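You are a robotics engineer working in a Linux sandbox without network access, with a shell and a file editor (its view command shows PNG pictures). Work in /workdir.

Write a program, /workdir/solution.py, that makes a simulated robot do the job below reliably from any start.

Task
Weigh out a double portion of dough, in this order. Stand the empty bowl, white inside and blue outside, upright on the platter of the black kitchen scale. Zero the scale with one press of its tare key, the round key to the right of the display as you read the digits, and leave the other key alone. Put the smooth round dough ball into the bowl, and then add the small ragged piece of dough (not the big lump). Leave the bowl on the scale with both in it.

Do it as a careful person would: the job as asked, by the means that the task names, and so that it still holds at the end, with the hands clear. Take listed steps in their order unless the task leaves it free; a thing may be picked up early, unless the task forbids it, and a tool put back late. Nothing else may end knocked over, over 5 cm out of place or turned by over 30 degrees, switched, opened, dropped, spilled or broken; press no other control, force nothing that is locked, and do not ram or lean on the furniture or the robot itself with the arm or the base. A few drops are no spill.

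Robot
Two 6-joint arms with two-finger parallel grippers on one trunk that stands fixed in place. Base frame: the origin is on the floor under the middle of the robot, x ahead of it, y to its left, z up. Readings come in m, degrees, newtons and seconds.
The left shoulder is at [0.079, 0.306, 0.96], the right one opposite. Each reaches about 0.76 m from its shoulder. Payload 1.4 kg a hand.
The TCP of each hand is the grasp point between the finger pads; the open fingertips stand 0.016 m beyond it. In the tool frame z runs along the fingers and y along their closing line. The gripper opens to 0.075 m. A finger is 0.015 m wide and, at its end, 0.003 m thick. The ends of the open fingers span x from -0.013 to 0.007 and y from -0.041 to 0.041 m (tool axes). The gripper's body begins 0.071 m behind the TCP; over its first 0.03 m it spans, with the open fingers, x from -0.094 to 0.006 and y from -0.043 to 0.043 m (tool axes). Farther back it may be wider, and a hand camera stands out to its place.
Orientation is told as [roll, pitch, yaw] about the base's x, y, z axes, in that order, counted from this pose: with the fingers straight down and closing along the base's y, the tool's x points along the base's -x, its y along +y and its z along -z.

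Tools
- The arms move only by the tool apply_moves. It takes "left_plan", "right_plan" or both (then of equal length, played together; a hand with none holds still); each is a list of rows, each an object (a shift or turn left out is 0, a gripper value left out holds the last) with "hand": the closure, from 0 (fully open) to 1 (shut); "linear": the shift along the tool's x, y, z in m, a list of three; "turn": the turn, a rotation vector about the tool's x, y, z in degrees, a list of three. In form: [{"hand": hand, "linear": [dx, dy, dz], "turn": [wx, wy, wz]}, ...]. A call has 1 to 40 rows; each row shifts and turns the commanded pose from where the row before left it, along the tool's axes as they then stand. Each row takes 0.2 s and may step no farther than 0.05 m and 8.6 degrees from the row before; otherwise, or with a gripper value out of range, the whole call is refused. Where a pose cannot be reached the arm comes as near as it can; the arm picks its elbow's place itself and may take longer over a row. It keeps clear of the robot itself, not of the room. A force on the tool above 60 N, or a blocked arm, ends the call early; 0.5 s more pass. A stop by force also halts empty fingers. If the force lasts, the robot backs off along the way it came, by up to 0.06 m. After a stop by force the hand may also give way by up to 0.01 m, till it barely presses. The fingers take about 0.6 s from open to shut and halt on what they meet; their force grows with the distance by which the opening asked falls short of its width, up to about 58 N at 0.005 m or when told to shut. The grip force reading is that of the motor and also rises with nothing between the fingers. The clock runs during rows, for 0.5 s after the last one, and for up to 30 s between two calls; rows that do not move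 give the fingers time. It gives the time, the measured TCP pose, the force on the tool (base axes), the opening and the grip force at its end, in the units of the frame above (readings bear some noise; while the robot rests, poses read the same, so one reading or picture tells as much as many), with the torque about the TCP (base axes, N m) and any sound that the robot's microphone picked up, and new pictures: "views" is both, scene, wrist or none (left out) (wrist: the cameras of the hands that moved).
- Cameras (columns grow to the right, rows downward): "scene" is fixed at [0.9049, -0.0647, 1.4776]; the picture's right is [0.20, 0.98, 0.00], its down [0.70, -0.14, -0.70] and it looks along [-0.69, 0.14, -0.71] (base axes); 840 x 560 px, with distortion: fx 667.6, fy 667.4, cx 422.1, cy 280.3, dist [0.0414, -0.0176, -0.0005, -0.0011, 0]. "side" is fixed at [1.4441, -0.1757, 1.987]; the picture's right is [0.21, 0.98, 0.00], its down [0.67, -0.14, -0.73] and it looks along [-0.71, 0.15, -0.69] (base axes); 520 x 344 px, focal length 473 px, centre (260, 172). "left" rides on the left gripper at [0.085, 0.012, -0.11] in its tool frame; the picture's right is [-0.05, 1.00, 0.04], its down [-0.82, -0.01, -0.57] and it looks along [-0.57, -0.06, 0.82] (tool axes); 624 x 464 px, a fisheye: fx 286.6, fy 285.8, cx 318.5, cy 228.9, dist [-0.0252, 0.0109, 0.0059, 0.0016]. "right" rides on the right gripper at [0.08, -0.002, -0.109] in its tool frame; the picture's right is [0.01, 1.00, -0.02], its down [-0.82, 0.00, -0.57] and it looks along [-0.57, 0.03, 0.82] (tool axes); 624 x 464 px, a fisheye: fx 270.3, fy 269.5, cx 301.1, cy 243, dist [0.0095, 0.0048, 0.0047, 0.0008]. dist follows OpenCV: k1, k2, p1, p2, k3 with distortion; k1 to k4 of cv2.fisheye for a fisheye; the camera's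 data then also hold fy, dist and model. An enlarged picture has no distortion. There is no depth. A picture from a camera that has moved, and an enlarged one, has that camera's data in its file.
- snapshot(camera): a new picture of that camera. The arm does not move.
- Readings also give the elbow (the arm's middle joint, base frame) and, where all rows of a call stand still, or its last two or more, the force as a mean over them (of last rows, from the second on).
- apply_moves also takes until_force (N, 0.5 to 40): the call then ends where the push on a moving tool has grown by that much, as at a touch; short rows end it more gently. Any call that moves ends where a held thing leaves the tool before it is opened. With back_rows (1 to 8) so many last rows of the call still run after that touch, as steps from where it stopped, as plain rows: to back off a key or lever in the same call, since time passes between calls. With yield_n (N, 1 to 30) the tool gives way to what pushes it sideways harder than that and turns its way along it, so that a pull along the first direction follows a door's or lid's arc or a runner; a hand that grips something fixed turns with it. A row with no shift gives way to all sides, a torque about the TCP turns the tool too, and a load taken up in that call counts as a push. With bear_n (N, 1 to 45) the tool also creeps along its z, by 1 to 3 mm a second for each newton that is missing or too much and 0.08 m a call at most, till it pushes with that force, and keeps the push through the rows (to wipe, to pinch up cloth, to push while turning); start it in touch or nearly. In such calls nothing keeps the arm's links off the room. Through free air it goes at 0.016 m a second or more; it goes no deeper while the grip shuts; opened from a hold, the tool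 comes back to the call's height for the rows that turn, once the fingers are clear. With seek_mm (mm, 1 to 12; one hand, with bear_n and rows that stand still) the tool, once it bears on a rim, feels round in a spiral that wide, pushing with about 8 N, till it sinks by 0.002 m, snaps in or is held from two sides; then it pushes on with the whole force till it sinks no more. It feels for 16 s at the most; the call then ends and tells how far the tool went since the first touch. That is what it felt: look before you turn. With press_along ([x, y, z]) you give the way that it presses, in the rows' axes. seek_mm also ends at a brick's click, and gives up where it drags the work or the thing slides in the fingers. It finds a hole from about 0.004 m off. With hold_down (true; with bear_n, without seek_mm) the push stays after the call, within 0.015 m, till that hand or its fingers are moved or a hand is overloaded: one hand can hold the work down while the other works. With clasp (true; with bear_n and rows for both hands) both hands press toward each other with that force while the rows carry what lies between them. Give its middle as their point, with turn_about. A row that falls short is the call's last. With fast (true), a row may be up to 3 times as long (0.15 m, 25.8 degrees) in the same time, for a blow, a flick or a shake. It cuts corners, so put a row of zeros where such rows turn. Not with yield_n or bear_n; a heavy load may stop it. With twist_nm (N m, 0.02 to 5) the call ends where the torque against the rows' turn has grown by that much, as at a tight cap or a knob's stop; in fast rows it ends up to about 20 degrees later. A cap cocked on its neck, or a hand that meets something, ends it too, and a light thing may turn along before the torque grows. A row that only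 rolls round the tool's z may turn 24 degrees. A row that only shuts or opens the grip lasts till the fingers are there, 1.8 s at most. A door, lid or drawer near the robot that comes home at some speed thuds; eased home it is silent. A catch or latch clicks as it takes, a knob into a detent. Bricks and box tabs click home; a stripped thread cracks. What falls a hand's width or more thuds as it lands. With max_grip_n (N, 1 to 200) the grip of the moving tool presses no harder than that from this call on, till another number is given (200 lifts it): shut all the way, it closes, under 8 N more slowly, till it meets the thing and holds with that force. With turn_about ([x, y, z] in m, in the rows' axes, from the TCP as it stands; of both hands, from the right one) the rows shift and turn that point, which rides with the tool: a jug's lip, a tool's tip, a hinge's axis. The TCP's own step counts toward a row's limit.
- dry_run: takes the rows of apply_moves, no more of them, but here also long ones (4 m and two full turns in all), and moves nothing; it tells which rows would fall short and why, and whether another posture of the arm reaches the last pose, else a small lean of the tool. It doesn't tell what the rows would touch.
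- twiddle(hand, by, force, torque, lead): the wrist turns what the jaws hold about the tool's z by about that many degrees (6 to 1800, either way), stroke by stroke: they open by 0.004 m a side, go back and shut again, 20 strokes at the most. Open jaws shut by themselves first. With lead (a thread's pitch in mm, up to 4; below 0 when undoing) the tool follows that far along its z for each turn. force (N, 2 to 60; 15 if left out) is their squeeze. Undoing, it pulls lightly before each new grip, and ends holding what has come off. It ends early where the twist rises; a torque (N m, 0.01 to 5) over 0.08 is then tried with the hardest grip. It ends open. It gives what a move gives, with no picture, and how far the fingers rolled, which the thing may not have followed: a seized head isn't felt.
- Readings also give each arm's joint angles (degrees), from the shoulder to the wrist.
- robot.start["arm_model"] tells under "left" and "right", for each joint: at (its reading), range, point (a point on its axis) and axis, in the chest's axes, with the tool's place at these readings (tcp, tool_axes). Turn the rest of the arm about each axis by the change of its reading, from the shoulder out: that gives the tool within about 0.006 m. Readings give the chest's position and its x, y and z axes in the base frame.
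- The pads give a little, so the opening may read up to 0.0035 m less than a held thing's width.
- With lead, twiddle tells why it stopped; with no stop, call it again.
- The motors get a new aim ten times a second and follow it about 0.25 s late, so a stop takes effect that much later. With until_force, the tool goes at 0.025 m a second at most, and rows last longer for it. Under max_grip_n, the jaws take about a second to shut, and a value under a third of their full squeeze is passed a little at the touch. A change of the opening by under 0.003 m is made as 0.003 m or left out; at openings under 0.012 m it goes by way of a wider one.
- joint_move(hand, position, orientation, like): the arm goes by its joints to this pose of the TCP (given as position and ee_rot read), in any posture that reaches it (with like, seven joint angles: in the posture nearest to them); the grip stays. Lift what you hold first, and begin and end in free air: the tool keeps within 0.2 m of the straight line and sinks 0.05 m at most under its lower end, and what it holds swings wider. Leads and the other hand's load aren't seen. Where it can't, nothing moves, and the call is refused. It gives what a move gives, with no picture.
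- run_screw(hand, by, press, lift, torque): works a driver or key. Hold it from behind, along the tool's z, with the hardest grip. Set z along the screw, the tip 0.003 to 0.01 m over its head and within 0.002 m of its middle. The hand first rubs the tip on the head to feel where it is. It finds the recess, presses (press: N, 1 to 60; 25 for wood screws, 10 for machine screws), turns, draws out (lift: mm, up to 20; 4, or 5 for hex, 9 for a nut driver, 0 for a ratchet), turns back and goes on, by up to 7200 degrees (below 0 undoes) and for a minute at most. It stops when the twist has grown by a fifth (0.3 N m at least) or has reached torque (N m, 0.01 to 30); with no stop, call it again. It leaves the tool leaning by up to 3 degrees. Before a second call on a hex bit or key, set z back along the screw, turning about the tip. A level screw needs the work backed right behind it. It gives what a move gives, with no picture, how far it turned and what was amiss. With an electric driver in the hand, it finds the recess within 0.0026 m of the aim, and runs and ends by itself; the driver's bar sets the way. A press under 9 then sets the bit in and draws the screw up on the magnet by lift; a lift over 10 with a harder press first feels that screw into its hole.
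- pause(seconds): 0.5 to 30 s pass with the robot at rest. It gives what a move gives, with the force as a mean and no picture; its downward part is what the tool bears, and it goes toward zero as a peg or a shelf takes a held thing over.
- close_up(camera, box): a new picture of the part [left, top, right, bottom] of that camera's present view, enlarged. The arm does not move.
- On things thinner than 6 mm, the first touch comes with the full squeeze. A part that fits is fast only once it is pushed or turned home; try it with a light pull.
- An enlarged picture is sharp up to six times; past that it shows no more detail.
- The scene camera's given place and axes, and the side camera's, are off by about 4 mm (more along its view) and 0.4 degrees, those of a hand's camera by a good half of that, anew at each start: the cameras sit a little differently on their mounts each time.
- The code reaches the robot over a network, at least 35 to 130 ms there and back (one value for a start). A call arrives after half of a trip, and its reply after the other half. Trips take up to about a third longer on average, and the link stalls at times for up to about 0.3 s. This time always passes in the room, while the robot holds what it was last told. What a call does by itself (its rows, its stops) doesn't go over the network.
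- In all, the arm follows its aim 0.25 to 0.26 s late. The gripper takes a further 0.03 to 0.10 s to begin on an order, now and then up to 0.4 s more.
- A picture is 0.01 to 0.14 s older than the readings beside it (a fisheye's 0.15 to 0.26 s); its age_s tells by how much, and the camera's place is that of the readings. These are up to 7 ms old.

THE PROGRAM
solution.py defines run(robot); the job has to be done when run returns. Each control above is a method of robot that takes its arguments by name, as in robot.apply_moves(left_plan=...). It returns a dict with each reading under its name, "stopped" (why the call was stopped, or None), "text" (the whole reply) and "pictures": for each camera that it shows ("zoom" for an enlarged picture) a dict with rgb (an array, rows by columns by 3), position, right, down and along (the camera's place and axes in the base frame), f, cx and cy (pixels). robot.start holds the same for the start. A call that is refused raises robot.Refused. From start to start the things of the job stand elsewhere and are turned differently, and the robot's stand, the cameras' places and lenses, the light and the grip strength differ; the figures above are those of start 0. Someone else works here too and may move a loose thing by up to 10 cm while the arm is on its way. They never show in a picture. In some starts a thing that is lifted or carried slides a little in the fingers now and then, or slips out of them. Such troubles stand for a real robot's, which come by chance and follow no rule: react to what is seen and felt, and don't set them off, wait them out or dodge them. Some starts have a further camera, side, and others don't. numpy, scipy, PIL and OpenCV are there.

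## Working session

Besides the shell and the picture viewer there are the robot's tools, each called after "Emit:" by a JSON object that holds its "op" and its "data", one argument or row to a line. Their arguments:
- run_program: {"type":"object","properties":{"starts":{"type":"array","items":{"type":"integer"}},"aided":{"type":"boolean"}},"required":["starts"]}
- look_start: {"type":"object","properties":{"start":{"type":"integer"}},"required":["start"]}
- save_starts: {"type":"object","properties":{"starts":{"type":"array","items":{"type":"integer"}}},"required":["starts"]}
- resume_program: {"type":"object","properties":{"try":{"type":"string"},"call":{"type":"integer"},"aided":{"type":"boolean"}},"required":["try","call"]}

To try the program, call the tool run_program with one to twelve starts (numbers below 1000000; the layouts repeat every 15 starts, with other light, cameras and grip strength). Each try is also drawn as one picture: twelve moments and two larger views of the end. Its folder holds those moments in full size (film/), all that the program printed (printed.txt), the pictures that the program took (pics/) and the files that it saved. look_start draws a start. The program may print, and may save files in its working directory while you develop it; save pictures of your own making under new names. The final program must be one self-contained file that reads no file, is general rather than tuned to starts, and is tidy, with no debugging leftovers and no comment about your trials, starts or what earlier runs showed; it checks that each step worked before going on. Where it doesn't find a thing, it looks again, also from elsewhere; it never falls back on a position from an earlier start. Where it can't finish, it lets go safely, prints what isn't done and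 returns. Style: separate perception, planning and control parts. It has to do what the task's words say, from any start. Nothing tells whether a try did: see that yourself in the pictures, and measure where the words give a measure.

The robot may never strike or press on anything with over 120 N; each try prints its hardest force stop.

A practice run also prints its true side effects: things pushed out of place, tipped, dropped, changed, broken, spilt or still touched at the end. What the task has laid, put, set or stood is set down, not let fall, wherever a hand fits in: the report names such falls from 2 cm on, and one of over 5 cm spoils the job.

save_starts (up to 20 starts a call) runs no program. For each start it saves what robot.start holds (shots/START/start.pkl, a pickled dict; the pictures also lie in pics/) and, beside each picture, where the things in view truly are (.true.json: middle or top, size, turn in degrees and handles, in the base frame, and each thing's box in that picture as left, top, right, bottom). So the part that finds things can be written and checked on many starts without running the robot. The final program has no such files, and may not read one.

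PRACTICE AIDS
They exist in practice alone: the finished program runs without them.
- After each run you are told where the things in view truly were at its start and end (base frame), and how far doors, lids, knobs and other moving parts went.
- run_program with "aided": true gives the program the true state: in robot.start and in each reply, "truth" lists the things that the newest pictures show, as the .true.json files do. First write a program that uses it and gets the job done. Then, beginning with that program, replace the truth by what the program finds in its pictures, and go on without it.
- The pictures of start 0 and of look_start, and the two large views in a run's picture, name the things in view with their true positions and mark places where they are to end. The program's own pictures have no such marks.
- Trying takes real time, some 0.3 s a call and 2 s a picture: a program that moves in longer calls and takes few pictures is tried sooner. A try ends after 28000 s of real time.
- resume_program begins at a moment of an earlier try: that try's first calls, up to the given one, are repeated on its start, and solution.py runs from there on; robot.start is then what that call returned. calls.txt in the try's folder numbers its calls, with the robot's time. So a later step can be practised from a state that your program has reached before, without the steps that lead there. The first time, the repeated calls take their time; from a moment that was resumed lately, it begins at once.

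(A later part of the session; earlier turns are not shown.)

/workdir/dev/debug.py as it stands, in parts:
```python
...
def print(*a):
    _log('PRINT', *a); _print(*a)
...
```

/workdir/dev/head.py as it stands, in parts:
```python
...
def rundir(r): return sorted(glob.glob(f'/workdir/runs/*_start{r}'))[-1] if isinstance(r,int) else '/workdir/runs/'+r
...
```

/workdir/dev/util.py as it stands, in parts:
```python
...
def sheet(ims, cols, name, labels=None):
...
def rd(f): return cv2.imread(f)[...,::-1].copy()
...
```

Emit:
{"op": "resume_program", "data": {
  "try": "015_start5",
  "call": 67
}}

```text
start 5: the program ran to its end; ended at 121 s after 24 calls; force stops 0; side effects: dough ball is still touched; picture: runs/016_start5/film.png
truly, at the start (base frame, m): cereal bowl middle [0.481, -0.076, 0.758], turned -134.0 degrees; scale platter top [0.375, 0.173, 0.751], turned -129.0 degrees; tare key middle [0.265, 0.201, 0.744], slid to -0.0 (shut 0.0, open 0.002); dough ball middle [0.176, 0.33, 0.736]; torn dough piece middle [0.258, 0.386, 0.731]; power key middle [0.324, 0.275, 0.744], slid to -0.0 (shut 0.0, open 0.002); kitchen scale middle [0.352, 0.192, 0.737], turned -129.0 degrees; dough lump middle [0.445, 0.595, 0.749]
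truly, at the end (base frame, m): cereal bowl middle [0.374, 0.173, 0.785], turned -157.0 degrees; scale platter top [0.375, 0.173, 0.751], turned -129.0 degrees; tare key middle [0.265, 0.201, 0.744], slid to -0.0 (shut 0.0, open 0.002); dough ball middle [0.18, 0.328, 0.737]; torn dough piece middle [0.258, 0.386, 0.731]; power key middle [0.324, 0.275, 0.744], slid to -0.0 (shut 0.0, open 0.002); kitchen scale middle [0.352, 0.192, 0.737], turned -129.0 degrees; dough lump middle [0.445, 0.595, 0.749]; dough tray middle [0.471, 0.575, 0.732], turned 127.0 degrees
truly, parts that move: tare key slides from 0 (shut) to 2 (open) mm: -0 at the start, -0 to 1.5 on the way, -0 at the end; power key slides from 0 (shut) to 2 (open) mm: -0 at the start, -0 to -0 on the way, -0 at the end
(19.1, 95.0, 1.3) [(19.3, 96.3, 0.0), (19.3, 97.1, 0.5), (19.3, 97.9, 0.4), (19.3, 98.7, 0.5)]
[19.1, 19.1, 19.1, 19.1, 19.1]
[19.1, 19.1]
(19.1, 105.3, 0.2) (19.1, 110.9, 0.2) (15.6, 111.7, 1.9) (15.9, 112.7, 1.5) (15.9, 113.5, 1.0) (15.6, 114.3, 0.9)
(40.7, 115.4, 0.1) (14.3, 117.8, 1.4) [(14.3, 118.6, 1.5), (14.0, 119.4, 1.4), (14.0, 120.2, 0.9), (14.0, 121.0, 0.8)]
```

```bash
cd /workdir; cat > solution.py <<'E'
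import cv2, numpy as np
def run(robot):
    ims=[]
    def snap():
        ims.append(cv2.resize(robot.close_up(camera='left',box=[222,100,402,280])['pictures']['zoom']['rgb'],(230,230)))
    def st(r): return (r['left_finger_gap'],r['left_grip_force'],r['left_position'],[(t['centre'],t['top_z']) for t in r['truth'] if t['name']=='torn dough piece'],r['stopped'] and 'STOP')
    snap()
    for g in (.023,.020,.017,.014):
        r=robot.apply_moves(left_plan=[{'hand':1-g/.075}],max_grip_n=200); print(g,st(r)); snap()
        r=robot.apply_moves(left_plan=[{'linear':[0,0,-.006]}]*3); print(' ',st(r))
        r=robot.pause(seconds=10); print(' ',st(r)); snap()
        r=robot.apply_moves(left_plan=[{'linear':[0,0,.006]}]*3)
    cv2.imwrite('sq.png',(255*(np.hstack(ims)[...,::-1]/255)**.6).astype(np.uint8))
E
```

```text
(no output)
```

Emit:
{"op": "resume_program", "data": {
  "try": "015_start10",
  "call": 118,
  "aided": true
}}

```text
start 10: the program ran to its end; ended at 219 s after 25 calls; force stops 0; side effects: dough piece is still touched; picture: runs/017_start10/film.png
truly, at the start (base frame, m): cereal bowl middle [0.358, -0.356, 0.75], turned -165.0 degrees; scale platter top [0.332, -0.094, 0.744], turned 175.0 degrees; tare key middle [0.294, 0.013, 0.737], slid to -0.0 (shut 0.0, open 0.002); dough ball middle [0.264, 0.154, 0.728]; torn dough piece middle [0.363, 0.155, 0.724]; power key middle [0.388, 0.005, 0.737], slid to -0.0 (shut 0.0, open 0.002); kitchen scale middle [0.334, -0.064, 0.73], turned 175.0 degrees
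truly, at the end (base frame, m): cereal bowl middle [0.327, -0.092, 0.778], turned 151.0 degrees; scale platter top [0.332, -0.094, 0.744], turned 175.0 degrees; tare key middle [0.294, 0.013, 0.737], slid to -0.0 (shut 0.0, open 0.002); dough ball middle [0.327, -0.097, 0.764]; torn dough piece middle [0.361, 0.16, 0.723]; power key middle [0.388, 0.005, 0.737], slid to -0.0 (shut 0.0, open 0.002); kitchen scale middle [0.334, -0.064, 0.73], turned 175.0 degrees; dough lump middle [0.635, 0.225, 0.742]; dough tray middle [0.645, 0.194, 0.724], turned 93.0 degrees
truly, parts that move: tare key slides from 0 (shut) to 2 (open) mm: -0 at the start, -0 to 1.3 on the way, -0 at the end; power key slides from 0 (shut) to 2 (open) mm: -0 at the start, -0 to -0 on the way, -0 at the end
0.023 (0.021, 0.8, [0.3663, 0.1505, 0.7351], [([0.363, 0.155, 0.724], 0.736)], None)
  (0.024, 0.1, [0.3612, 0.1545, 0.7444], [([0.359, 0.158, 0.726], 0.739)], None)
  (0.0221, 0.1, [0.3618, 0.1538, 0.7455], [([0.36, 0.158, 0.727], 0.739)], None)
0.02 (0.0182, 0.9, [0.3657, 0.153, 0.7361], [([0.363, 0.157, 0.725], 0.738)], None)
  (0.0182, 0.2, [0.362, 0.1559, 0.745], [([0.36, 0.159, 0.726], 0.739)], None)
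  (0.0182, 0.4, [0.362, 0.1559, 0.745], [([0.36, 0.159, 0.726], 0.739)], None)
0.017 (0.0166, 0.9, [0.3657, 0.1541, 0.7372], [([0.363, 0.158, 0.724], 0.736)], None)
  (0.0166, 0.1, [0.3633, 0.155, 0.7451], [([0.362, 0.158, 0.724], 0.737)], None)
  (0.0166, 0.0, [0.3634, 0.1549, 0.7451], [([0.362, 0.158, 0.724], 0.737)], None)
0.014 (0.0125, 1.6, [0.3655, 0.1546, 0.738], [([0.363, 0.159, 0.723], 0.736)], None)
  (0.0123, 1.4, [0.3626, 0.1553, 0.7447], [([0.361, 0.16, 0.729], 0.742)], None)
  (0.0152, 0.1, [0.3627, 0.1548, 0.7449], [([0.361, 0.16, 0.724], 0.737)], None)
```

Emit:
{"op": "resume_program", "data": {
  "try": "015_start2",
  "call": 123,
  "aided": true
}}

```text
start 2: the program ran to its end; ended at 241 s after 25 calls; force stops 0; side effects: dough piece is still touched; picture: runs/018_start2/film.png
truly, at the start (base frame, m): cereal bowl middle [0.583, -0.106, 0.759], turned 115.0 degrees; scale platter top [0.384, 0.07, 0.753], turned -147.0 degrees; tare key middle [0.288, 0.13, 0.746], slid to -0.0 (shut 0.0, open 0.002); dough ball middle [0.169, 0.208, 0.737]; torn dough piece middle [0.242, 0.276, 0.733]; power key middle [0.366, 0.182, 0.746], slid to -0.0 (shut 0.0, open 0.002); kitchen scale middle [0.367, 0.095, 0.739], turned -147.0 degrees; dough lump middle [0.397, 0.51, 0.751]; dough tray middle [0.425, 0.494, 0.733], turned 136.0 degrees
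truly, at the end (base frame, m): cereal bowl middle [0.392, 0.065, 0.787], turned -171.0 degrees; scale platter top [0.384, 0.07, 0.753], turned -147.0 degrees; tare key middle [0.288, 0.13, 0.746], slid to -0.0 (shut 0.0, open 0.002); dough ball middle [0.393, 0.064, 0.774]; torn dough piece middle [0.247, 0.273, 0.736]; power key middle [0.366, 0.182, 0.746], slid to -0.0 (shut 0.0, open 0.002); kitchen scale middle [0.367, 0.095, 0.739], turned -147.0 degrees; dough lump middle [0.397, 0.51, 0.751]; dough tray middle [0.425, 0.494, 0.733], turned 136.0 degrees
truly, parts that move: tare key slides from 0 (shut) to 2 (open) mm: -0 at the start, -0 to 1.5 on the way, -0 at the end; power key slides from 0 (shut) to 2 (open) mm: -0 at the start, -0 to -0 on the way, -0 at the end
0.023 (0.0234, 0.4, [0.2465, 0.2761, 0.7494], [([0.243, 0.274, 0.733], 0.745)], None)
  (0.0234, 0.2, [0.2515, 0.2762, 0.7653], [([0.248, 0.273, 0.749], 0.76)], None)
  (0.0234, 0.2, [0.2515, 0.2762, 0.7654], [([0.248, 0.273, 0.748], 0.759)], None)
0.02 (0.0196, 0.4, [0.251, 0.2759, 0.7534], [([0.248, 0.274, 0.737], 0.748)], None)
  (0.0196, 0.1, [0.2518, 0.2762, 0.7655], [([0.248, 0.274, 0.748], 0.76)], None)
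  (0.0194, 0.6, [0.2518, 0.2761, 0.7654], [([0.248, 0.274, 0.748], 0.76)], None)
0.017 (0.0166, 0.9, [0.2517, 0.2759, 0.7531], [([0.248, 0.274, 0.736], 0.749)], None)
  (0.0166, 0.7, [0.2517, 0.2764, 0.7649], [([0.248, 0.274, 0.748], 0.76)], None)
  (0.0164, 0.2, [0.2517, 0.2764, 0.7649], [([0.248, 0.274, 0.748], 0.76)], None)
0.014 (0.0138, 1.2, [0.2511, 0.2761, 0.7529], [([0.248, 0.274, 0.736], 0.749)], None)
  (0.0136, 0.9, [0.2513, 0.276, 0.7655], [([0.247, 0.274, 0.748], 0.762)], None)
  (0.0136, 1.1, [0.2513, 0.276, 0.7655], [([0.247, 0.273, 0.748], 0.762)], None)
```

```bash
cd /workdir/dev; python -c "
from head import *
sheet([rd(rundir(s)+'/sq.png') for s in (10,2)],1,'a.png')"
```

```text
(no output)
```

View /workdir/view/a.png

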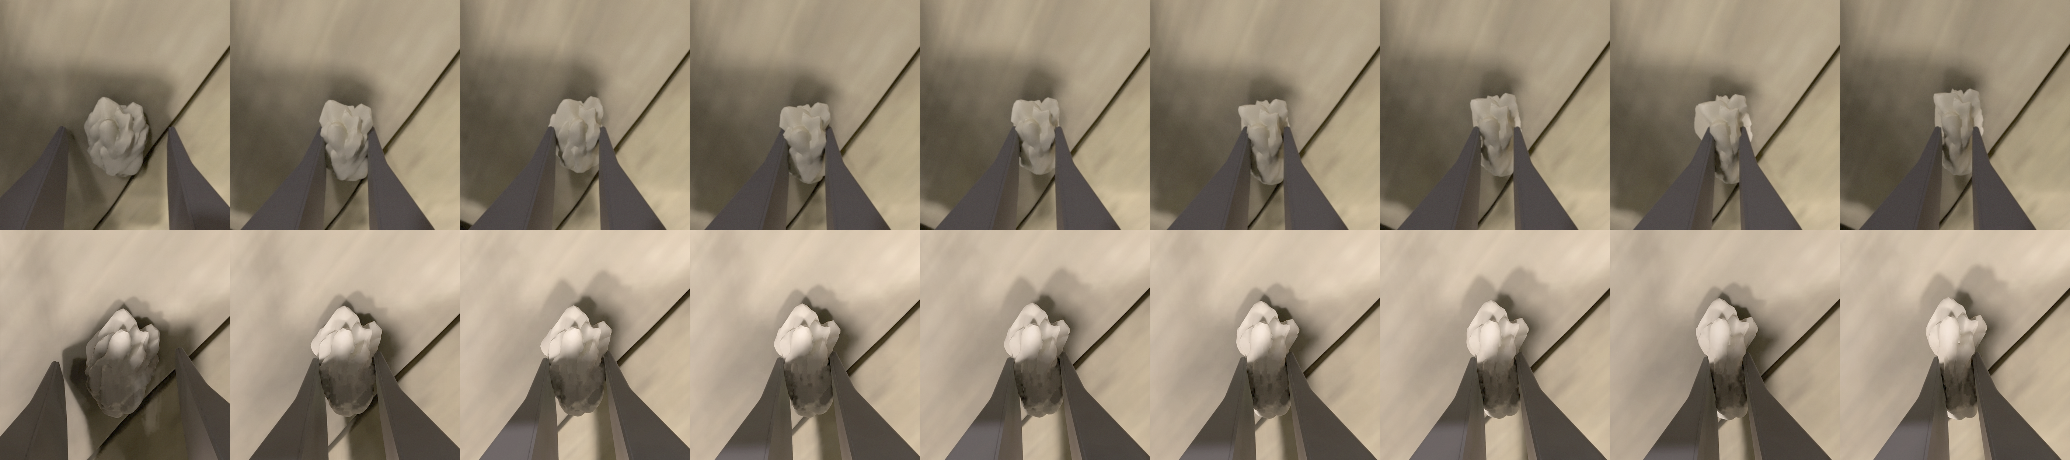

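```bash
cd /workdir/dev; wc -l parts/*; cat build.sh; cat parts/00_head.py parts/10_geom.py parts/20_view.py parts/22_hand.py parts/25_reg.py
```

```text
   45 parts/00_head.py
   55 parts/10_geom.py
   85 parts/20_view.py
   31 parts/22_hand.py
  103 parts/25_reg.py
  320 parts/30_things.py
   12 parts/35_display.py
   79 parts/40_kin.py
  238 parts/50_plan.py
  166 parts/60_arm.py
  195 parts/70_job.py
 1329 total
#!/bin/bash
cd /workdir/dev
if [ "$1" = final ]; then cat parts/*.py > ../solution.py; else cat parts/*.py debug.py > ../solution.py; fi
python -c "compile(open('/workdir/solution.py').read(),'s','exec')"; wc -l ../solution.py
"""Weigh out a double portion of dough: bowl on the scale, tare, dough ball in, ragged piece in.

Perception finds the hands' true places by matching their pictures to the table's grain in the
scene picture, and the things by their shapes. Planning picks grasps and paths that keep the hand
clear of the robot's own beam and of the things. Control moves the soft arms and checks each step.
"""
import contextlib
import copy
import itertools
import re
from dataclasses import dataclass, replace

import cv2
import numpy as np
from scipy.linalg import block_diag
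from scipy.optimize import least_squares
from scipy.spatial.transform import Rotation

# The robot: the beam that carries both arms, and the fingers (tool frame).
BEAM_LOW, BEAM_HIGH = np.array([-0.08, -0.43, 0.80]), np.array([0.16, 0.43, 0.86])
ROBOT_POSTS = [((0.0, 0.0, 0.0), 0.07), ((0.06, 0.3, 0.86), 0.06), ((0.06, -0.3, 0.86), 0.06)]  # foot, radius
FULL_GAP = 0.075
TIP_Z = 0.016
FINGER_SECTIONS = [(TIP_Z, -0.005, 0.003), (-0.011, -0.026, 0.007), (-0.048, -0.072, 0.022),
                   (-0.053, -0.09, 0.024)]  # z, x of the slanted edge, thickness
FINGER_OUTLINE = [((0.0076, 0.0214, -0.0467), (0.0076, 0.0064, -0.0107)),
                  ((0.0076, 0.0064, -0.0107), (0.0076, 0.0027, 0.0123)),
                  ((-0.0044, 0.0, 0.0133), (-0.0114, -0.0003, 0.0033)),
                  ((-0.0114, -0.0003, 0.0033), (-0.0644, 0.0045, -0.0447))]  # the edges that its camera sees
WORK_MIDDLE = np.array([0.37, 0.1])  # the middle of the space before the robot
SEARCH_SPOTS = [(0.3, 0.3), (0.1, 0.33), (0.3, 0.05), (0.1, 0.12), (0.25, 0.52), (0.4, -0.25), (0.15, -0.15)]

# Nominal sizes in m. The table's height is only the first guess of a measurement.
TABLE_GUESS = 0.72
BOWL_RADIUS, BOWL_HEIGHT, BOWL_FLOOR, BOWL_FOOT = 0.0745, 0.068, 0.011, 0.033
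SCALE_HALF = np.array([0.080, 0.106])
DISPLAY_TO_MIDDLE, DISPLAY_TO_PLATTER = 0.075, 0.103
PLATTER_HEIGHT, KEY_HEIGHT, KEY_RADIUS, KEY_SIDE = 0.028, 0.022, 0.009, 0.047
BALL_RADIUS, PIECE_HEIGHT = 0.0125, 0.018

# How things are taken.
PINCH_LEAN, PINCH_DEPTH, PINCH_GAP, BOWL_GRIP_N = np.radians(19), 0.011, 0.04, 45
DOUGH_GRIP_Z = 0.008


# ---------------------------------------------------------------- geometry

UP = np.array([0.0, 0.0, 1.0])
FINGERS_DOWN = np.diag([-1.0, 1.0, -1.0])


def unit(v):
    v = np.asarray(v, float)
    return v / np.linalg.norm(v, axis=-1, keepdims=True)


def norm(v):
    return np.linalg.norm(v, axis=-1)


def rot(axis, angle):
    """Rotation matrices about coordinate axis 0, 1 or 2."""
    angle = np.asarray(angle, float)
    i, j = (axis + 1) % 3, (axis + 2) % 3
    R = np.zeros(angle.shape + (3, 3))
    R[..., axis, axis] = 1
    R[..., i, i] = R[..., j, j] = np.cos(angle)
    R[..., j, i] = np.sin(angle)
    R[..., i, j] = -np.sin(angle)
    return R


def turn(vector):
    return Rotation.from_rotvec(vector).as_matrix()


def turn_of(R):
    return Rotation.from_matrix(R).as_rotvec()


def heading(angle):
    """Level unit vectors at these compass angles."""
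    angle = np.asarray(angle, float)
    return np.stack([np.cos(angle), np.sin(angle), np.zeros_like(angle)], -1)


def line(a, b, spacing):
    return np.linspace(a, b, int(norm(np.subtract(b, a)) / spacing) + 2)


def box_distance(beyond):
    """The signed distance to a box, from how far a point lies beyond its faces along each axis."""
    return norm(np.maximum(beyond, 0)) + np.minimum(beyond.max(-1), 0)


def combinations(*values):
    """All combinations of the values, as one flat array for each argument."""
    return [grid.ravel() for grid in np.meshgrid(*values, indexing="ij")]


# ---------------------------------------------------------------- perception

def blur(image, sigma):
    return cv2.GaussianBlur(np.asarray(image, np.float32), (0, 0), sigma)


def disc(radius):
    return cv2.getStructuringElement(cv2.MORPH_ELLIPSE, (2 * int(radius) + 1,) * 2)


class View:
    """A picture together with its camera's lens and place."""

    def __init__(self, picture):
        self.rgb = np.asarray(picture["rgb"], np.float32)
        self.p = np.array(picture["position"], float)
        u, _, vt = np.linalg.svd(np.array([picture[k] for k in ("right", "down", "along")], float).T)
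        self.R = u @ vt
        self.focal = np.array([picture["f"], picture.get("fy", picture["f"])], float)
        self.centre = np.array([picture["cx"], picture["cy"]], float) - 0.5
        self.fisheye = picture.get("model") == "fisheye"
        self.dist = np.array(picture.get("dist", np.zeros(5)), float)
        self.size = np.array(self.rgb.shape[1::-1])
        self.free = np.ones(self.rgb.shape[:2], np.uint8)  # 0 where the robot blocks the view
        self.pivot = self.p  # the point whose place is best known: of a hand's camera, the TCP

    def shift(self, change):
        self.p, self.R = self.p + change[:3], turn(change[3:]) @ self.R

    def project(self, points):
        c = (np.asarray(points, float) - self.p) @ self.R
        k = self.dist
        if self.fisheye:
            r = norm(c[..., :2]) + 1e-12
            t = np.arctan2(r, c[..., 2])
            t2 = t * t
            n = c[..., :2] * (t * (1 + t2 * (k[0] + t2 * (k[1] + t2 * (k[2] + t2 * k[3])))) / r)[..., None]
            seen = t < 1.12
        else:
            n = c[..., :2] / np.maximum(c[..., 2:], 1e-6)
            r2 = (n * n).sum(-1, keepdims=True)
            seen = r2[..., 0] < (1.5 if k.any() else 30.0)
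            tangential = k[[3, 2]]
            n = n * (1 + r2 * (k[0] + r2 * (k[1] + r2 * k[4])) + 2 * (n @ tangential)[..., None]) + r2 * tangential
        return np.where(seen[..., None], n * self.focal + self.centre, -1e4)

    def rays(self, pixels):
        n = ((np.asarray(pixels, float) - self.centre) / self.focal).reshape(-1, 1, 2)
        undistort = cv2.fisheye.undistortPoints if self.fisheye else cv2.undistortPoints
        n = undistort(n, np.eye(3), self.dist).reshape(-1, 2)
        return unit(np.c_[n, np.ones(len(n))] @ self.R.T)

    def sample(self, points):
        """The colours at a 2-D array of points, and whether each is in view."""
        uv = self.project(points).astype(np.float32)
        rgb = cv2.remap(self.rgb, uv, None, cv2.INTER_LINEAR, borderMode=cv2.BORDER_REPLICATE)
        seen = cv2.remap(self.free, uv, None, cv2.INTER_NEAREST) > 0
        return rgb, seen & ~self.behind_beam(points)

    def block(self, points):
        """Marks the part of the picture that a convex body with these points covers."""
        uv = self.project(points)
        uv = uv[uv[:, 0] > -5e3].astype(np.int32)
        if len(uv) > 2:
            cv2.fillConvexPoly(self.free, cv2.convexHull(uv), 0)
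            cv2.polylines(self.free, [cv2.convexHull(uv)], True, 0, 8)

    def behind_beam(self, points):
        way = np.asarray(points, float) - self.p + 1e-9
        a, b = (BEAM_LOW - self.p) / way, (BEAM_HIGH - self.p) / way
        return np.maximum(np.minimum(a, b).max(-1), 0) < np.minimum(np.maximum(a, b).min(-1), 1)

    def at_height(self, points, z):
        """Where the lines of sight through these points have the height z."""
        way = np.asarray(points, float) - self.p
        return self.p + way * ((z - self.p[2]) / way[..., 2])[..., None]


def level_grid(centre, half, step):
    """A square of points on the level plane through centre; rows run along y, columns along x."""
    t = np.arange(-round(half / step), round(half / step) + 1) * step
    x, y = np.meshgrid(t, t)
    return np.asarray(centre, float) + np.stack([x, y, np.zeros_like(x)], -1)


def finger_points(gap, spacing):
    """Points along the edges of both fingers, in the tool frame."""
    rings = np.array([[(x, gap / 2 + y, z) for x, y in ((heel, 0), (0.007, 0), (0.007, thick), (heel, thick))]
                      for z, heel, thick in FINGER_SECTIONS])
    edges = [*zip(rings[:-1].reshape(-1, 3), rings[1:].reshape(-1, 3)), *zip(rings[-1], np.roll(rings[-1], 1, 0))]
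    points = np.concatenate([line(a, b, spacing) for a, b in edges])
    return np.r_[points, points * [1, -1, 1]]


def mask_fingers(view, gap):
    """Marks the gripper as blocking a hand view that is placed in the tool frame."""
    plate = np.array(list(itertools.product((-0.094, 0.006), (-0.06, 0.06), (-0.058, -0.085, -0.13))))
    for part in (*np.split(finger_points(gap, 0.01), 2), plate):
        view.block(part)


def fit_mount(view, gap):
    """The shift of a hand view (placed in the tool frame) that puts the fingers' outline on their dark edges."""
    half = np.concatenate([np.linspace(a, b, 12) for a, b in FINGER_OUTLINE]) + [0, gap / 2, 0]
    across = np.sign(half[:, :1]) * [0, 0.0006, 0]
    points, across = np.r_[half, half * [1, -1, 1]], np.r_[across, -across]
    shift = np.zeros(3)
    for step, count in ((0.0015, 7), (0.0007, 3), (0.0003, 3)):
        shifts = shift + step * np.array(list(itertools.product(range(-count, count + 1), repeat=3)))
        outer, inner = (np.log(view.sample(points + side - shifts[:, None])[0].mean(-1) + 10)
                        for side in (across, -across))
        scores = np.tanh((outer - inner) / 0.8).mean(1)
        shift = shifts[scores.argmax()]
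    return shift, scores.max()


def grain(view, grid):
    """The pattern of the table's top on a level grid, freed of the lighting, and where it is seen."""
    rgb, seen = view.sample(grid)
    if not seen.any():
        return np.zeros(seen.shape, np.float32), np.zeros(seen.shape, np.float32)
    grey = rgb.mean(-1)
    step = grid[0, 1, 0] - grid[0, 0, 0]
    tone = cv2.medianBlur(grey.astype(np.uint8), 2 * int(0.02 / step) + 1)
    seen &= tone > 0.45 * np.percentile(grey[seen], 85)
    inside = cv2.erode(seen.astype(np.uint8), disc(2)).astype(np.float32)
    level = np.log(grey + 25) * inside
    detail = (blur(level, 1) / (blur(inside, 1) + 1e-4) - blur(level, 4) / (blur(inside, 4) + 1e-4)) * inside
    return detail / np.sqrt(blur(detail ** 2, 4) + 0.008 ** 2), inside


def grid_flow(view, points):
    """How points of a level plane shift in x and y when the camera shifts and turns: shape (..., 2, 6)."""
    way = points - view.p
    motion = np.concatenate([np.broadcast_to(np.eye(3), way.shape[:-1] + (3, 3)),
                             np.cross(np.eye(3), way[..., None, :])], -2)
    slope = (way[..., :2] / way[..., 2:])[..., None, :]
    return np.swapaxes(motion[..., :2] - slope * motion[..., 2:], -1, -2)


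class Table:
    """The table's grain in the scene picture: the map in which the hands' true places are found."""

    def __init__(self, scene):
        self.scene = scene
        self.z = TABLE_GUESS
        self.drift = np.zeros(7)  # corrections so far: the scene camera's shift and turn, the table's height
        self.prior = np.diag(1 / np.array([0.003] * 3 + [0.005] * 3 + [0.03]) ** 2)

    def adopt(self, picture):
        """A later picture of the scene camera, with that camera's corrected place."""
        view = View(picture)
        view.shift(self.drift[:6])
        return view

    def vote(self, view, span):
        """Turns the view by the rotation, up to span about each axis, on which most patches agree."""
        height = view.p[2] - self.z
        step, half, reach = max(0.002, height / 110), 10, 24
        grid = level_grid([*view.p[:2], self.z], min(2.5 * height, 0.55), step)
        mine, inside = grain(view, grid)
        theirs, known = grain(self.scene, grid)
        theirs = np.pad(theirs, reach)
        t = np.linspace(-span, span, 2 * int(span / 0.013) + 1)
        turns = np.stack(np.meshgrid(t, t, t), -1).reshape(-1, 3)
        moves = np.c_[np.cross(turns, view.p - view.pivot), turns]
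        votes = -0.1 * norm(turns)
        for i, j in itertools.product(range(half, len(grid) - half, half), repeat=2):
            patch = np.s_[i - half:i + half + 1, j - half:j + half + 1]
            if inside[patch].mean() > 0.7 and known[patch].any():
                around = theirs[i - half:i + half + 1 + 2 * reach, j - half:j + half + 1 + 2 * reach]
                match = cv2.matchTemplate(around, mine[patch], cv2.TM_CCORR) / mine[patch].size
                match = np.pad(cv2.dilate(np.maximum(match, 0) ** 2, np.ones((3, 3))), 1)
                shift = np.rint(grid_flow(view, grid[i, j]) @ moves.T / step).astype(int)
                column, row = np.clip(shift + reach + 1, 0, 2 * reach + 2)
                votes += match[row, column]
        view.shift(moves[votes.argmax()])

    def register(self, view, span, survey=False):
        """Moves a hand view to where its grain matches the map; gives the matched area and the place's covariance.

        With survey, the table's height and the scene camera's place are corrected as well."""
        first_p, first_R = view.p.copy(), view.R.copy()
        at_tcp = np.eye(6)
        at_tcp[:3, 3:] = np.cross(np.eye(3), view.pivot - view.p).T
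        prior = at_tcp.T @ np.diag(1 / np.array([0.004] * 3 + [0.06] * 3) ** 2) @ at_tcp
        if survey:
            prior = block_diag(prior, self.prior)
        self.vote(view, span)
        for step in [0.005] * 5 + [0.003] * 4 + [0.0018] * 3:
            height = view.p[2] - self.z
            grid = level_grid([*view.p[:2], self.z], min(2.5 * height, 0.45), step)
            (mine, inside), (theirs, known) = grain(view, grid), grain(self.scene, grid)
            match = 2 * blur(mine * theirs, 6) / (blur(mine ** 2 + theirs ** 2, 6) + 0.1) * inside * known
            used = match > 0.3
            points = grid[used]
            weight = 0.05 * np.minimum(2 * match[used] - 0.6, 1) ** 2
            weight /= 1 + (norm(points - view.p) ** 2 / height / 0.6) ** 2
            flow = grid_flow(view, points)
            drift = np.r_[view.p - first_p, turn_of(view.R @ first_R.T)]
            if survey:
                other = grid_flow(self.scene, points)
                flow = np.concatenate([flow, -other, (other - flow)[..., 2:3]], -1)
                drift = np.r_[drift, self.drift]
            gy, gx = np.gradient((mine + theirs) / 2 / step)
            J = gx[used, None] * flow[:, 0] + gy[used, None] * flow[:, 1]
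            information = J.T @ (J * weight[:, None]) + prior
            change = np.linalg.solve(information, J.T @ (weight * (mine - theirs)[used]) - prior @ drift)
            view.shift(change[:6])
            if survey:
                self.correct(change[6:])
        return (match > 0.55).sum() * step ** 2, np.linalg.inv(information[:6, :6])

    def correct(self, change):
        self.drift += change
        self.scene.shift(change[:6])
        self.z += change[6]
```

```bash
cd /workdir/dev; cat parts/30_things.py parts/35_display.py
```

```text
@dataclass
class Bowl:
    rim: np.ndarray  # the middle of the rim
    axis: np.ndarray
    radius: float
    score: float = 0.0

    @property
    def foot(self):
        return self.rim - BOWL_HEIGHT * self.axis


@dataclass
class Scale:
    display: np.ndarray  # the middle of the display, at the keys' height
    angle: float  # the heading in which the digits are read, from left to right
    score: float = 0.0
    key_score: float = 0.0  # how plainly the tare key itself was seen

    def point(self, right, back, up=0.0):
        return self.display + rot(2, self.angle) @ [right, back, up]

    @property
    def tare_key(self):
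        return self.point(KEY_SIDE, 0)

    @property
    def platter(self):
        return self.point(0, DISPLAY_TO_PLATTER, PLATTER_HEIGHT - KEY_HEIGHT)

    def covers(self, points, margin=0.0):
        local = (points - self.point(0, DISPLAY_TO_MIDDLE)) @ rot(2, self.angle)
        return (np.abs(local[..., :2]) < SCALE_HALF + margin).all(-1)


@dataclass
class Dough:
    kind: str  # "ball" or "piece"
    middle: np.ndarray
    angle: float  # the heading of its length
    length: float
    width: float
    score: float = 0.0

    @property
    def foot(self):
        return self.middle - (BALL_RADIUS if self.kind == "ball" else PIECE_HEIGHT / 2) * UP

    def extent(self, way):
        """How wide it is along a direction."""
        along = way @ heading(self.angle)
        return np.sqrt(self.width ** 2 + (self.length ** 2 - self.width ** 2) * along ** 2)


def edge_field(level, seen, sigma, floor):
    """Gradient directions, near unit length where the gradient is well above floor."""
    gy, gx = np.gradient(blur(level, sigma))
    scale = cv2.erode(seen.astype(np.uint8), disc(2)) / (np.hypot(gx, gy) + floor)
    return np.dstack([gx * scale, gy * scale]).astype(np.float32)


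def ring_score(field, radius):
    """For each pixel, how much of a circle round it is the edge of something brighter inside (at most 1)."""
    t = np.arange(-int(radius) - 2, int(radius) + 3)
    x, y = np.meshgrid(t, t)
    r = np.hypot(x, y) + 1e-9
    band = np.maximum(0, 1 - np.abs(r - radius))
    return -sum(cv2.filter2D(field[..., k], -1, (band * c / r / band.sum()).astype(np.float32),
                             borderType=cv2.BORDER_CONSTANT) for k, c in enumerate((x, y)))


def peaks(score, apart, floor, most):
    """Row and column of the highest local maxima."""
    score = score.astype(np.float32)
    found = np.argwhere((score >= cv2.dilate(score, np.ones((2 * apart + 1,) * 2))) & (score > floor))
    return sorted(map(tuple, found), key=lambda at: -score[at])[:most]


def circle_points(middle, axis, radius, count):
    """Points of a circle, and their outward directions."""
    u = unit(np.cross([0, 1, 0], axis))
    a = np.arange(count)[:, None] * 2 * np.pi / count
    outward = np.cos(a) * u + np.sin(a) * np.cross(axis, u)
    return middle + radius * outward, outward


def whiteness(rgb):
    return np.log(rgb.min(-1) + 20)


def fit_rim(view, bowl, held=False):
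    """Fits the rim's circle to the edge of the white inside: a standing bowl's place and size, a held one's pose."""
    def model(x):
        if held:
            return Bowl(bowl.rim + x[:3], unit(bowl.axis + np.r_[x[3:], 0] / bowl.radius), bowl.radius)
        return Bowl(bowl.rim + np.r_[x[:2], 0], UP, bowl.radius + x[2])

    def misses(x, rays):
        b = model(x)
        hits = view.p + rays * ((b.rim - view.p) @ b.axis / (rays @ b.axis))[:, None]
        return norm(hits - b.rim) - b.radius

    x = np.zeros(5 if held else 3)
    for reach in (0.016, 0.008, 0.004) if held else (0.008, 0.004):
        b = model(x)
        ring, outward = circle_points(b.rim, b.axis, b.radius, 120)
        strip = ring[:, None] + np.arange(-reach - 0.002, reach + 0.0021, 0.0005)[:, None] * outward[:, None]
        rgb, seen = view.sample(strip)
        fall = -np.gradient(blur(np.exp(whiteness(rgb)), 1.0), axis=1)[:, 4:-4]
        rows = np.flatnonzero(seen.all(1) & (fall.max(1) > 1.5))
        if len(rows) < 25:
            return None
        rays = unit(strip[rows, fall[rows].argmax(1) + 4] - view.p)
        x = least_squares(lambda x: np.r_[misses(x, rays), 0.1 * x], x, loss="cauchy", f_scale=0.0007,
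                          x_scale=0.001).x
    b = model(x)
    b.score = (np.abs(misses(x, rays)) < 0.0015).sum() / max(seen.all(1).sum(), 60)
    return b


def blueness(view, bowl):
    """How much bluer than the inside the bowl's outside is on the side toward the camera."""
    toward = np.arctan2(*(view.p - bowl.rim)[1::-1])
    outward = heading(toward + np.linspace(-1.2, 1.2, 25))[:, None]
    depth = np.linspace(0.001, 0.02, 12)[:, None]
    wall, seen = view.sample(bowl.rim + outward * (bowl.radius + 0.001 - 0.2 * depth) - depth * UP)
    inside = view.sample(bowl.rim - outward * 3 * depth)[0]
    tint = [np.log((rgb[..., 2] + 8) / (rgb[..., 0] + 8)) for rgb in (wall, inside)]
    return np.median(tint[0].max(1)[seen.any(1)]) - np.median(tint[1]) if seen.any() else 0.0


def find_bowl(view, stand_z, near, reach):
    """The upright bowl whose foot is at the height stand_z, within reach of near."""
    step = 0.003
    grid = level_grid([*near[:2], stand_z + BOWL_HEIGHT], reach + 0.09, step)
    rgb, seen = view.sample(grid)
    field = edge_field(whiteness(rgb), seen, 1.0, 0.04)
    score = np.max([ring_score(field, size * BOWL_RADIUS / step) for size in (0.95, 1.0, 1.05)], 0)
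    score[norm((grid - near)[..., :2]) > reach] = 0
    for at in peaks(score, 8, 0.2, 4):
        bowl = fit_rim(view, Bowl(grid[at], UP, BOWL_RADIUS))
        if bowl and bowl.score > 0.6 and abs(bowl.radius / BOWL_RADIUS - 1) < 0.1:
            from_above = unit(view.p - bowl.rim)[2] > 0.85 or norm((view.p - bowl.rim)[:2]) < 0.15
            if from_above or blueness(view, bowl) > 0.15:
                return bowl
    return None


def scale_outline():
    """Points of the scale's rounded outline, measured from its display, and their outward directions."""
    a = np.arange(56) * 2 * np.pi / 56
    c = np.stack([np.cos(a), np.sin(a)], -1)
    c /= (c ** 4).sum(-1, keepdims=True) ** 0.25
    return c * SCALE_HALF + [0, DISPLAY_TO_MIDDLE], unit(c ** 3 / SCALE_HALF)


def find_scale(view, table_z, near, reach):
    """The scale whose display is within reach of near: lit digits between two keys, at one end of a dark body."""
    step = 0.002
    grid = level_grid([*near[:2], table_z + KEY_HEIGHT], reach + 0.22, step)
    rgb, seen = view.sample(grid)
    level = np.log(rgb.mean(-1) + 15)
    strokes = blur(cv2.morphologyEx(level, cv2.MORPH_TOPHAT, disc(3)) * seen, 3.5)
    strokes[norm((grid - near)[..., :2]) > reach] = 0
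    keys = cv2.dilate(ring_score(edge_field(level, seen, 0.8, 0.08), KEY_RADIUS / step), np.ones((3, 3)))
    field = edge_field(level, seen, 2.0, 0.04)
    outline, outward = scale_outline()
    angles = np.radians(np.arange(0, 360, 3))
    turns = rot(2, angles)[:, :2, :2].transpose(0, 2, 1)
    nudges = np.array(list(itertools.product(range(-4, 5), repeat=2)))
    best = None
    for peak in peaks(strokes, 8, 0.1, 10):
        cells = np.array(peak) + nudges

        def values(image, offsets):
            at = cells[:, None, None] + np.rint(offsets @ turns / step).astype(int)[..., ::-1]
            return image[at[..., 0], at[..., 1]]

        score = ((values(field, outline) * (outward @ turns)).sum(-1).mean(-1)
                 + values(keys, np.array([[-KEY_SIDE, 0], [KEY_SIDE, 0]])).mean(-1)
                 + np.minimum(values(strokes, np.zeros((1, 2)))[..., 0], 0.5))
        i, k = np.unravel_index(score.argmax(), score.shape)
        if score[i, k] > (best.score if best else 0.75):
            best = Scale(grid[tuple(cells[i])], angles[k], score[i, k])
    return best and fit_keys(view, best)


def fit_keys(view, scale):
    """Sets the scale's place by the round edges of its two keys."""
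    step = 0.0004
    found, scores = [], []
    for side in (-KEY_SIDE, KEY_SIDE):
        grid = level_grid(scale.point(side, 0), 0.02, step)
        rgb, seen = view.sample(grid)
        field = edge_field(np.log(rgb.mean(-1) + 60), seen, 1.5, 0.008)
        score = np.max([ring_score(field, size * KEY_RADIUS / step) for size in (0.9, 1.0, 1.1)], 0)
        score[norm(grid - scale.point(side, 0)) > 0.008] = 0
        scores.append(score.max())
        found.append(grid.reshape(-1, 3)[score.argmax()])
    plain = [s > 0.4 for s in scores]
    angle, display = scale.angle, scale.display
    if all(plain) and abs(norm(found[1] - found[0]) / (2 * KEY_SIDE) - 1) < 0.08:
        angle = np.arctan2(*(found[1] - found[0])[1::-1])
    if plain[1]:
        display = found[1] - KEY_SIDE * heading(angle)
    elif plain[0]:
        display = found[0] + KEY_SIDE * heading(angle)
    return Scale(display, angle, scale.score, scores[1])


def facing_grid(view, middle, half, step):
    """A square of points round middle, at right angles to the line of sight."""
    along = unit(middle - view.p)
    right = unit(np.cross(view.R[:, 1], along))
    return middle + level_grid([0, 0, 0], half, step) @ np.array([right, np.cross(along, right), along])


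def trace_outline(level, middle):
    """The closed line round middle along which the picture darkens most outward, and the darkening along it."""
    radii, count = np.arange(8, 68), 64
    ways = heading(np.arange(count) * 2 * np.pi / count)[:, :2]
    polar = cv2.remap(blur(level, 1.2), (middle + radii[:, None] * ways[:, None]).astype(np.float32), None,
                      cv2.INTER_LINEAR, borderMode=cv2.BORDER_REPLICATE)
    ground = np.median(polar[:, -8:])
    bright = np.clip((polar - ground) / max(np.median(polar[:, :8]) - ground, 0.1), -0.1, 1)
    fall = -np.gradient(polar, axis=1)
    gain = np.minimum(fall, 0.08) / 0.08 + 0.5 * np.cumsum(bright - 0.4, axis=1)
    bend = 0.05 * (radii[:, None] - radii) ** 2
    total, back = np.zeros(len(radii)), []
    for k in range(3 * count):
        back.append((total - bend).argmax(1))
        total = (total - bend).max(1) + gain[k % count]
    path = [total.argmax()]
    for links in back[:0:-1]:
        path.append(links[path[-1]])
    path = np.array(path[::-1][count:2 * count])
    rows = np.arange(count)
    contrast = polar[rows, np.maximum(path - 5, 0)] - polar[rows, np.minimum(path + 5, len(radii) - 1)]
    return middle + radii[path, None] * ways, contrast


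def outline_moments(outline):
    """The middle and the covariance of the area within an outline."""
    origin = outline.mean(0)
    m = cv2.moments((outline - origin).astype(np.float32))
    return (origin + np.array([m["m10"], m["m01"]]) / m["m00"],
            np.array([[m["mu20"], m["mu11"]], [m["mu11"], m["mu02"]]]) / m["m00"])


def examine_dough(view, spot, stand_z, wood):
    """The round ball or the ragged piece, if the bright spot is one of them; wood is the table's log colour."""
    step = 0.0005
    grid = facing_grid(view, spot, 0.04, step)
    rgb, seen = view.sample(grid)
    colour = np.log(rgb + 8)
    level = colour[..., 1]
    creases = cv2.morphologyEx(blur(level, 1.2), cv2.MORPH_BLACKHAT, disc(6))
    around = seen & (np.abs(norm(grid - spot) - 0.03) < 0.005)
    if around.sum() < 500:
        return None
    ground = np.median(colour[around], 0) - wood
    if np.abs(np.diff(ground)).max() > 0.1 + 0.1 * abs(ground[1]):
        return None

    field = edge_field(level, seen, 1.5, 0.015)
    sizes = BALL_RADIUS * np.linspace(0.88, 1.2, 9)
    rings = np.array([ring_score(field, size / step) for size in sizes]) * (norm(grid - spot) < 0.014)
    k, i, j = np.unravel_index(rings.argmax(), rings.shape)
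    out = norm(grid - grid[i, j]) / sizes[k]
    roundness = rings.max() / max(seen[np.abs(out - 1) < 0.15].mean(), 0.75)
    if roundness > 0.68 and creases[out < 0.7].mean() < 0.005:
        middle = view.at_height(grid[i, j], stand_z + BALL_RADIUS)
        return Dough("ball", middle, 0.0, 2 * sizes[k], 2 * sizes[k], rings.max())

    middle = np.array([j, i], float) if rings.max() > 0.5 else np.full(2, len(grid) // 2, float)
    for _ in range(2):
        outline, contrast = trace_outline(level, middle)
        middle = outline_moments(outline)[0]
    inner = cv2.erode(cv2.fillPoly(np.zeros(level.shape, np.uint8), [outline.astype(np.int32)], 1), disc(6)) > 0
    if not (0.011 < np.sqrt(cv2.contourArea(outline.astype(np.float32)) / np.pi) * step < 0.024
            and seen[inner].all() and creases[inner].mean() > 0.003 and np.percentile(contrast, 25) > 0.12
            and np.median(level[inner]) > wood[1] - 0.2 and ground[1] > -0.8):
        return None
    edge = grid[0, 0] + outline @ np.array([grid[0, 1] - grid[0, 0], grid[1, 0] - grid[0, 0]])
    middle, spread = outline_moments(view.at_height(edge, stand_z + PIECE_HEIGHT / 2)[:, :2])
    smear = (spot - view.p)[:2] / (spot - view.p)[2] * PIECE_HEIGHT / 4
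    variances, axes = np.linalg.eigh(spread - np.outer(smear, smear))
    width, length = np.clip(4 * np.sqrt(np.abs(variances)), 0.02, 0.055)
    return Dough("piece", np.r_[middle, stand_z + PIECE_HEIGHT / 2], np.arctan2(*axes[::-1, 1]), length, width,
                 min(np.percentile(contrast, 25), 0.4) + rings.max())


def bright_spots(view, stand_z, near, reach, allowed):
    """Places where something of a dough portion's size is brighter than all round it."""
    grid = level_grid([*near[:2], stand_z + 0.011], reach, 0.003)
    seen = view.sample(grid)[1] & allowed(grid) & (norm((grid - near)[..., :2]) < reach)
    uv = view.project(grid)
    per_metre = (view.focal[0] / (norm(grid - view.p) if view.fisheye else (grid - view.p) @ view.R[:, 2]))[..., None]
    level = blur(np.log(view.rgb[..., 1] + 8), 1.0)

    def ring(radius, count):
        ways = heading(np.arange(count) * 2 * np.pi / count)[:, :2]
        return np.sort([cv2.remap(level, (uv + radius * per_metre * way).astype(np.float32), None, cv2.INTER_LINEAR,
                                  borderMode=cv2.BORDER_REPLICATE) for way in ways], 0)

    score = ring(0.005, 6)[1:5].mean(0) - np.minimum(ring(0.018, 16)[-4], ring(0.029, 16)[-3])
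    return [grid[at] for at in peaks(blur(score, 1.0) * seen, 7, 0.06, 12)]


def find_dough(view, kind, stand_z, near, reach, allowed):
    """The ball or the piece within reach of near, at a place that the test allowed passes."""
    rgb, seen = view.sample(level_grid([*WORK_MIDDLE, stand_z], 0.22, 0.005))
    if not seen.any():
        return None
    rgb = rgb[seen]
    wood = np.log(np.median(rgb[rgb[:, 1] >= 0.5 * np.percentile(rgb[:, 1], 70)], 0) + 8)
    found = [examine_dough(view, spot, stand_z, wood) for spot in bright_spots(view, stand_z, near, reach, allowed)]
    return max((d for d in found if d and d.kind == kind), key=lambda d: d.score, default=None)


def read_display(view, scale):
    """The width of the lit reading in m, or None where the display isn't plainly seen."""
    step = 0.0004
    right, back = np.meshgrid(np.arange(-0.033, 0.033, step), np.arange(0.009, -0.009, -step))
    rgb, seen = view.sample(scale.display + np.stack([right, back, np.zeros_like(right)], -1) @ rot(2, scale.angle).T)
    strokes = cv2.morphologyEx(blur(rgb.mean(-1), 0.8), cv2.MORPH_TOPHAT, disc(8))
    columns = np.sort(strokes, 0)[-5]
    if seen.mean() < 0.95 or columns.max() < 25:
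        return None
    return np.ptp(np.flatnonzero(columns > 0.55 * columns.max())) * step
```

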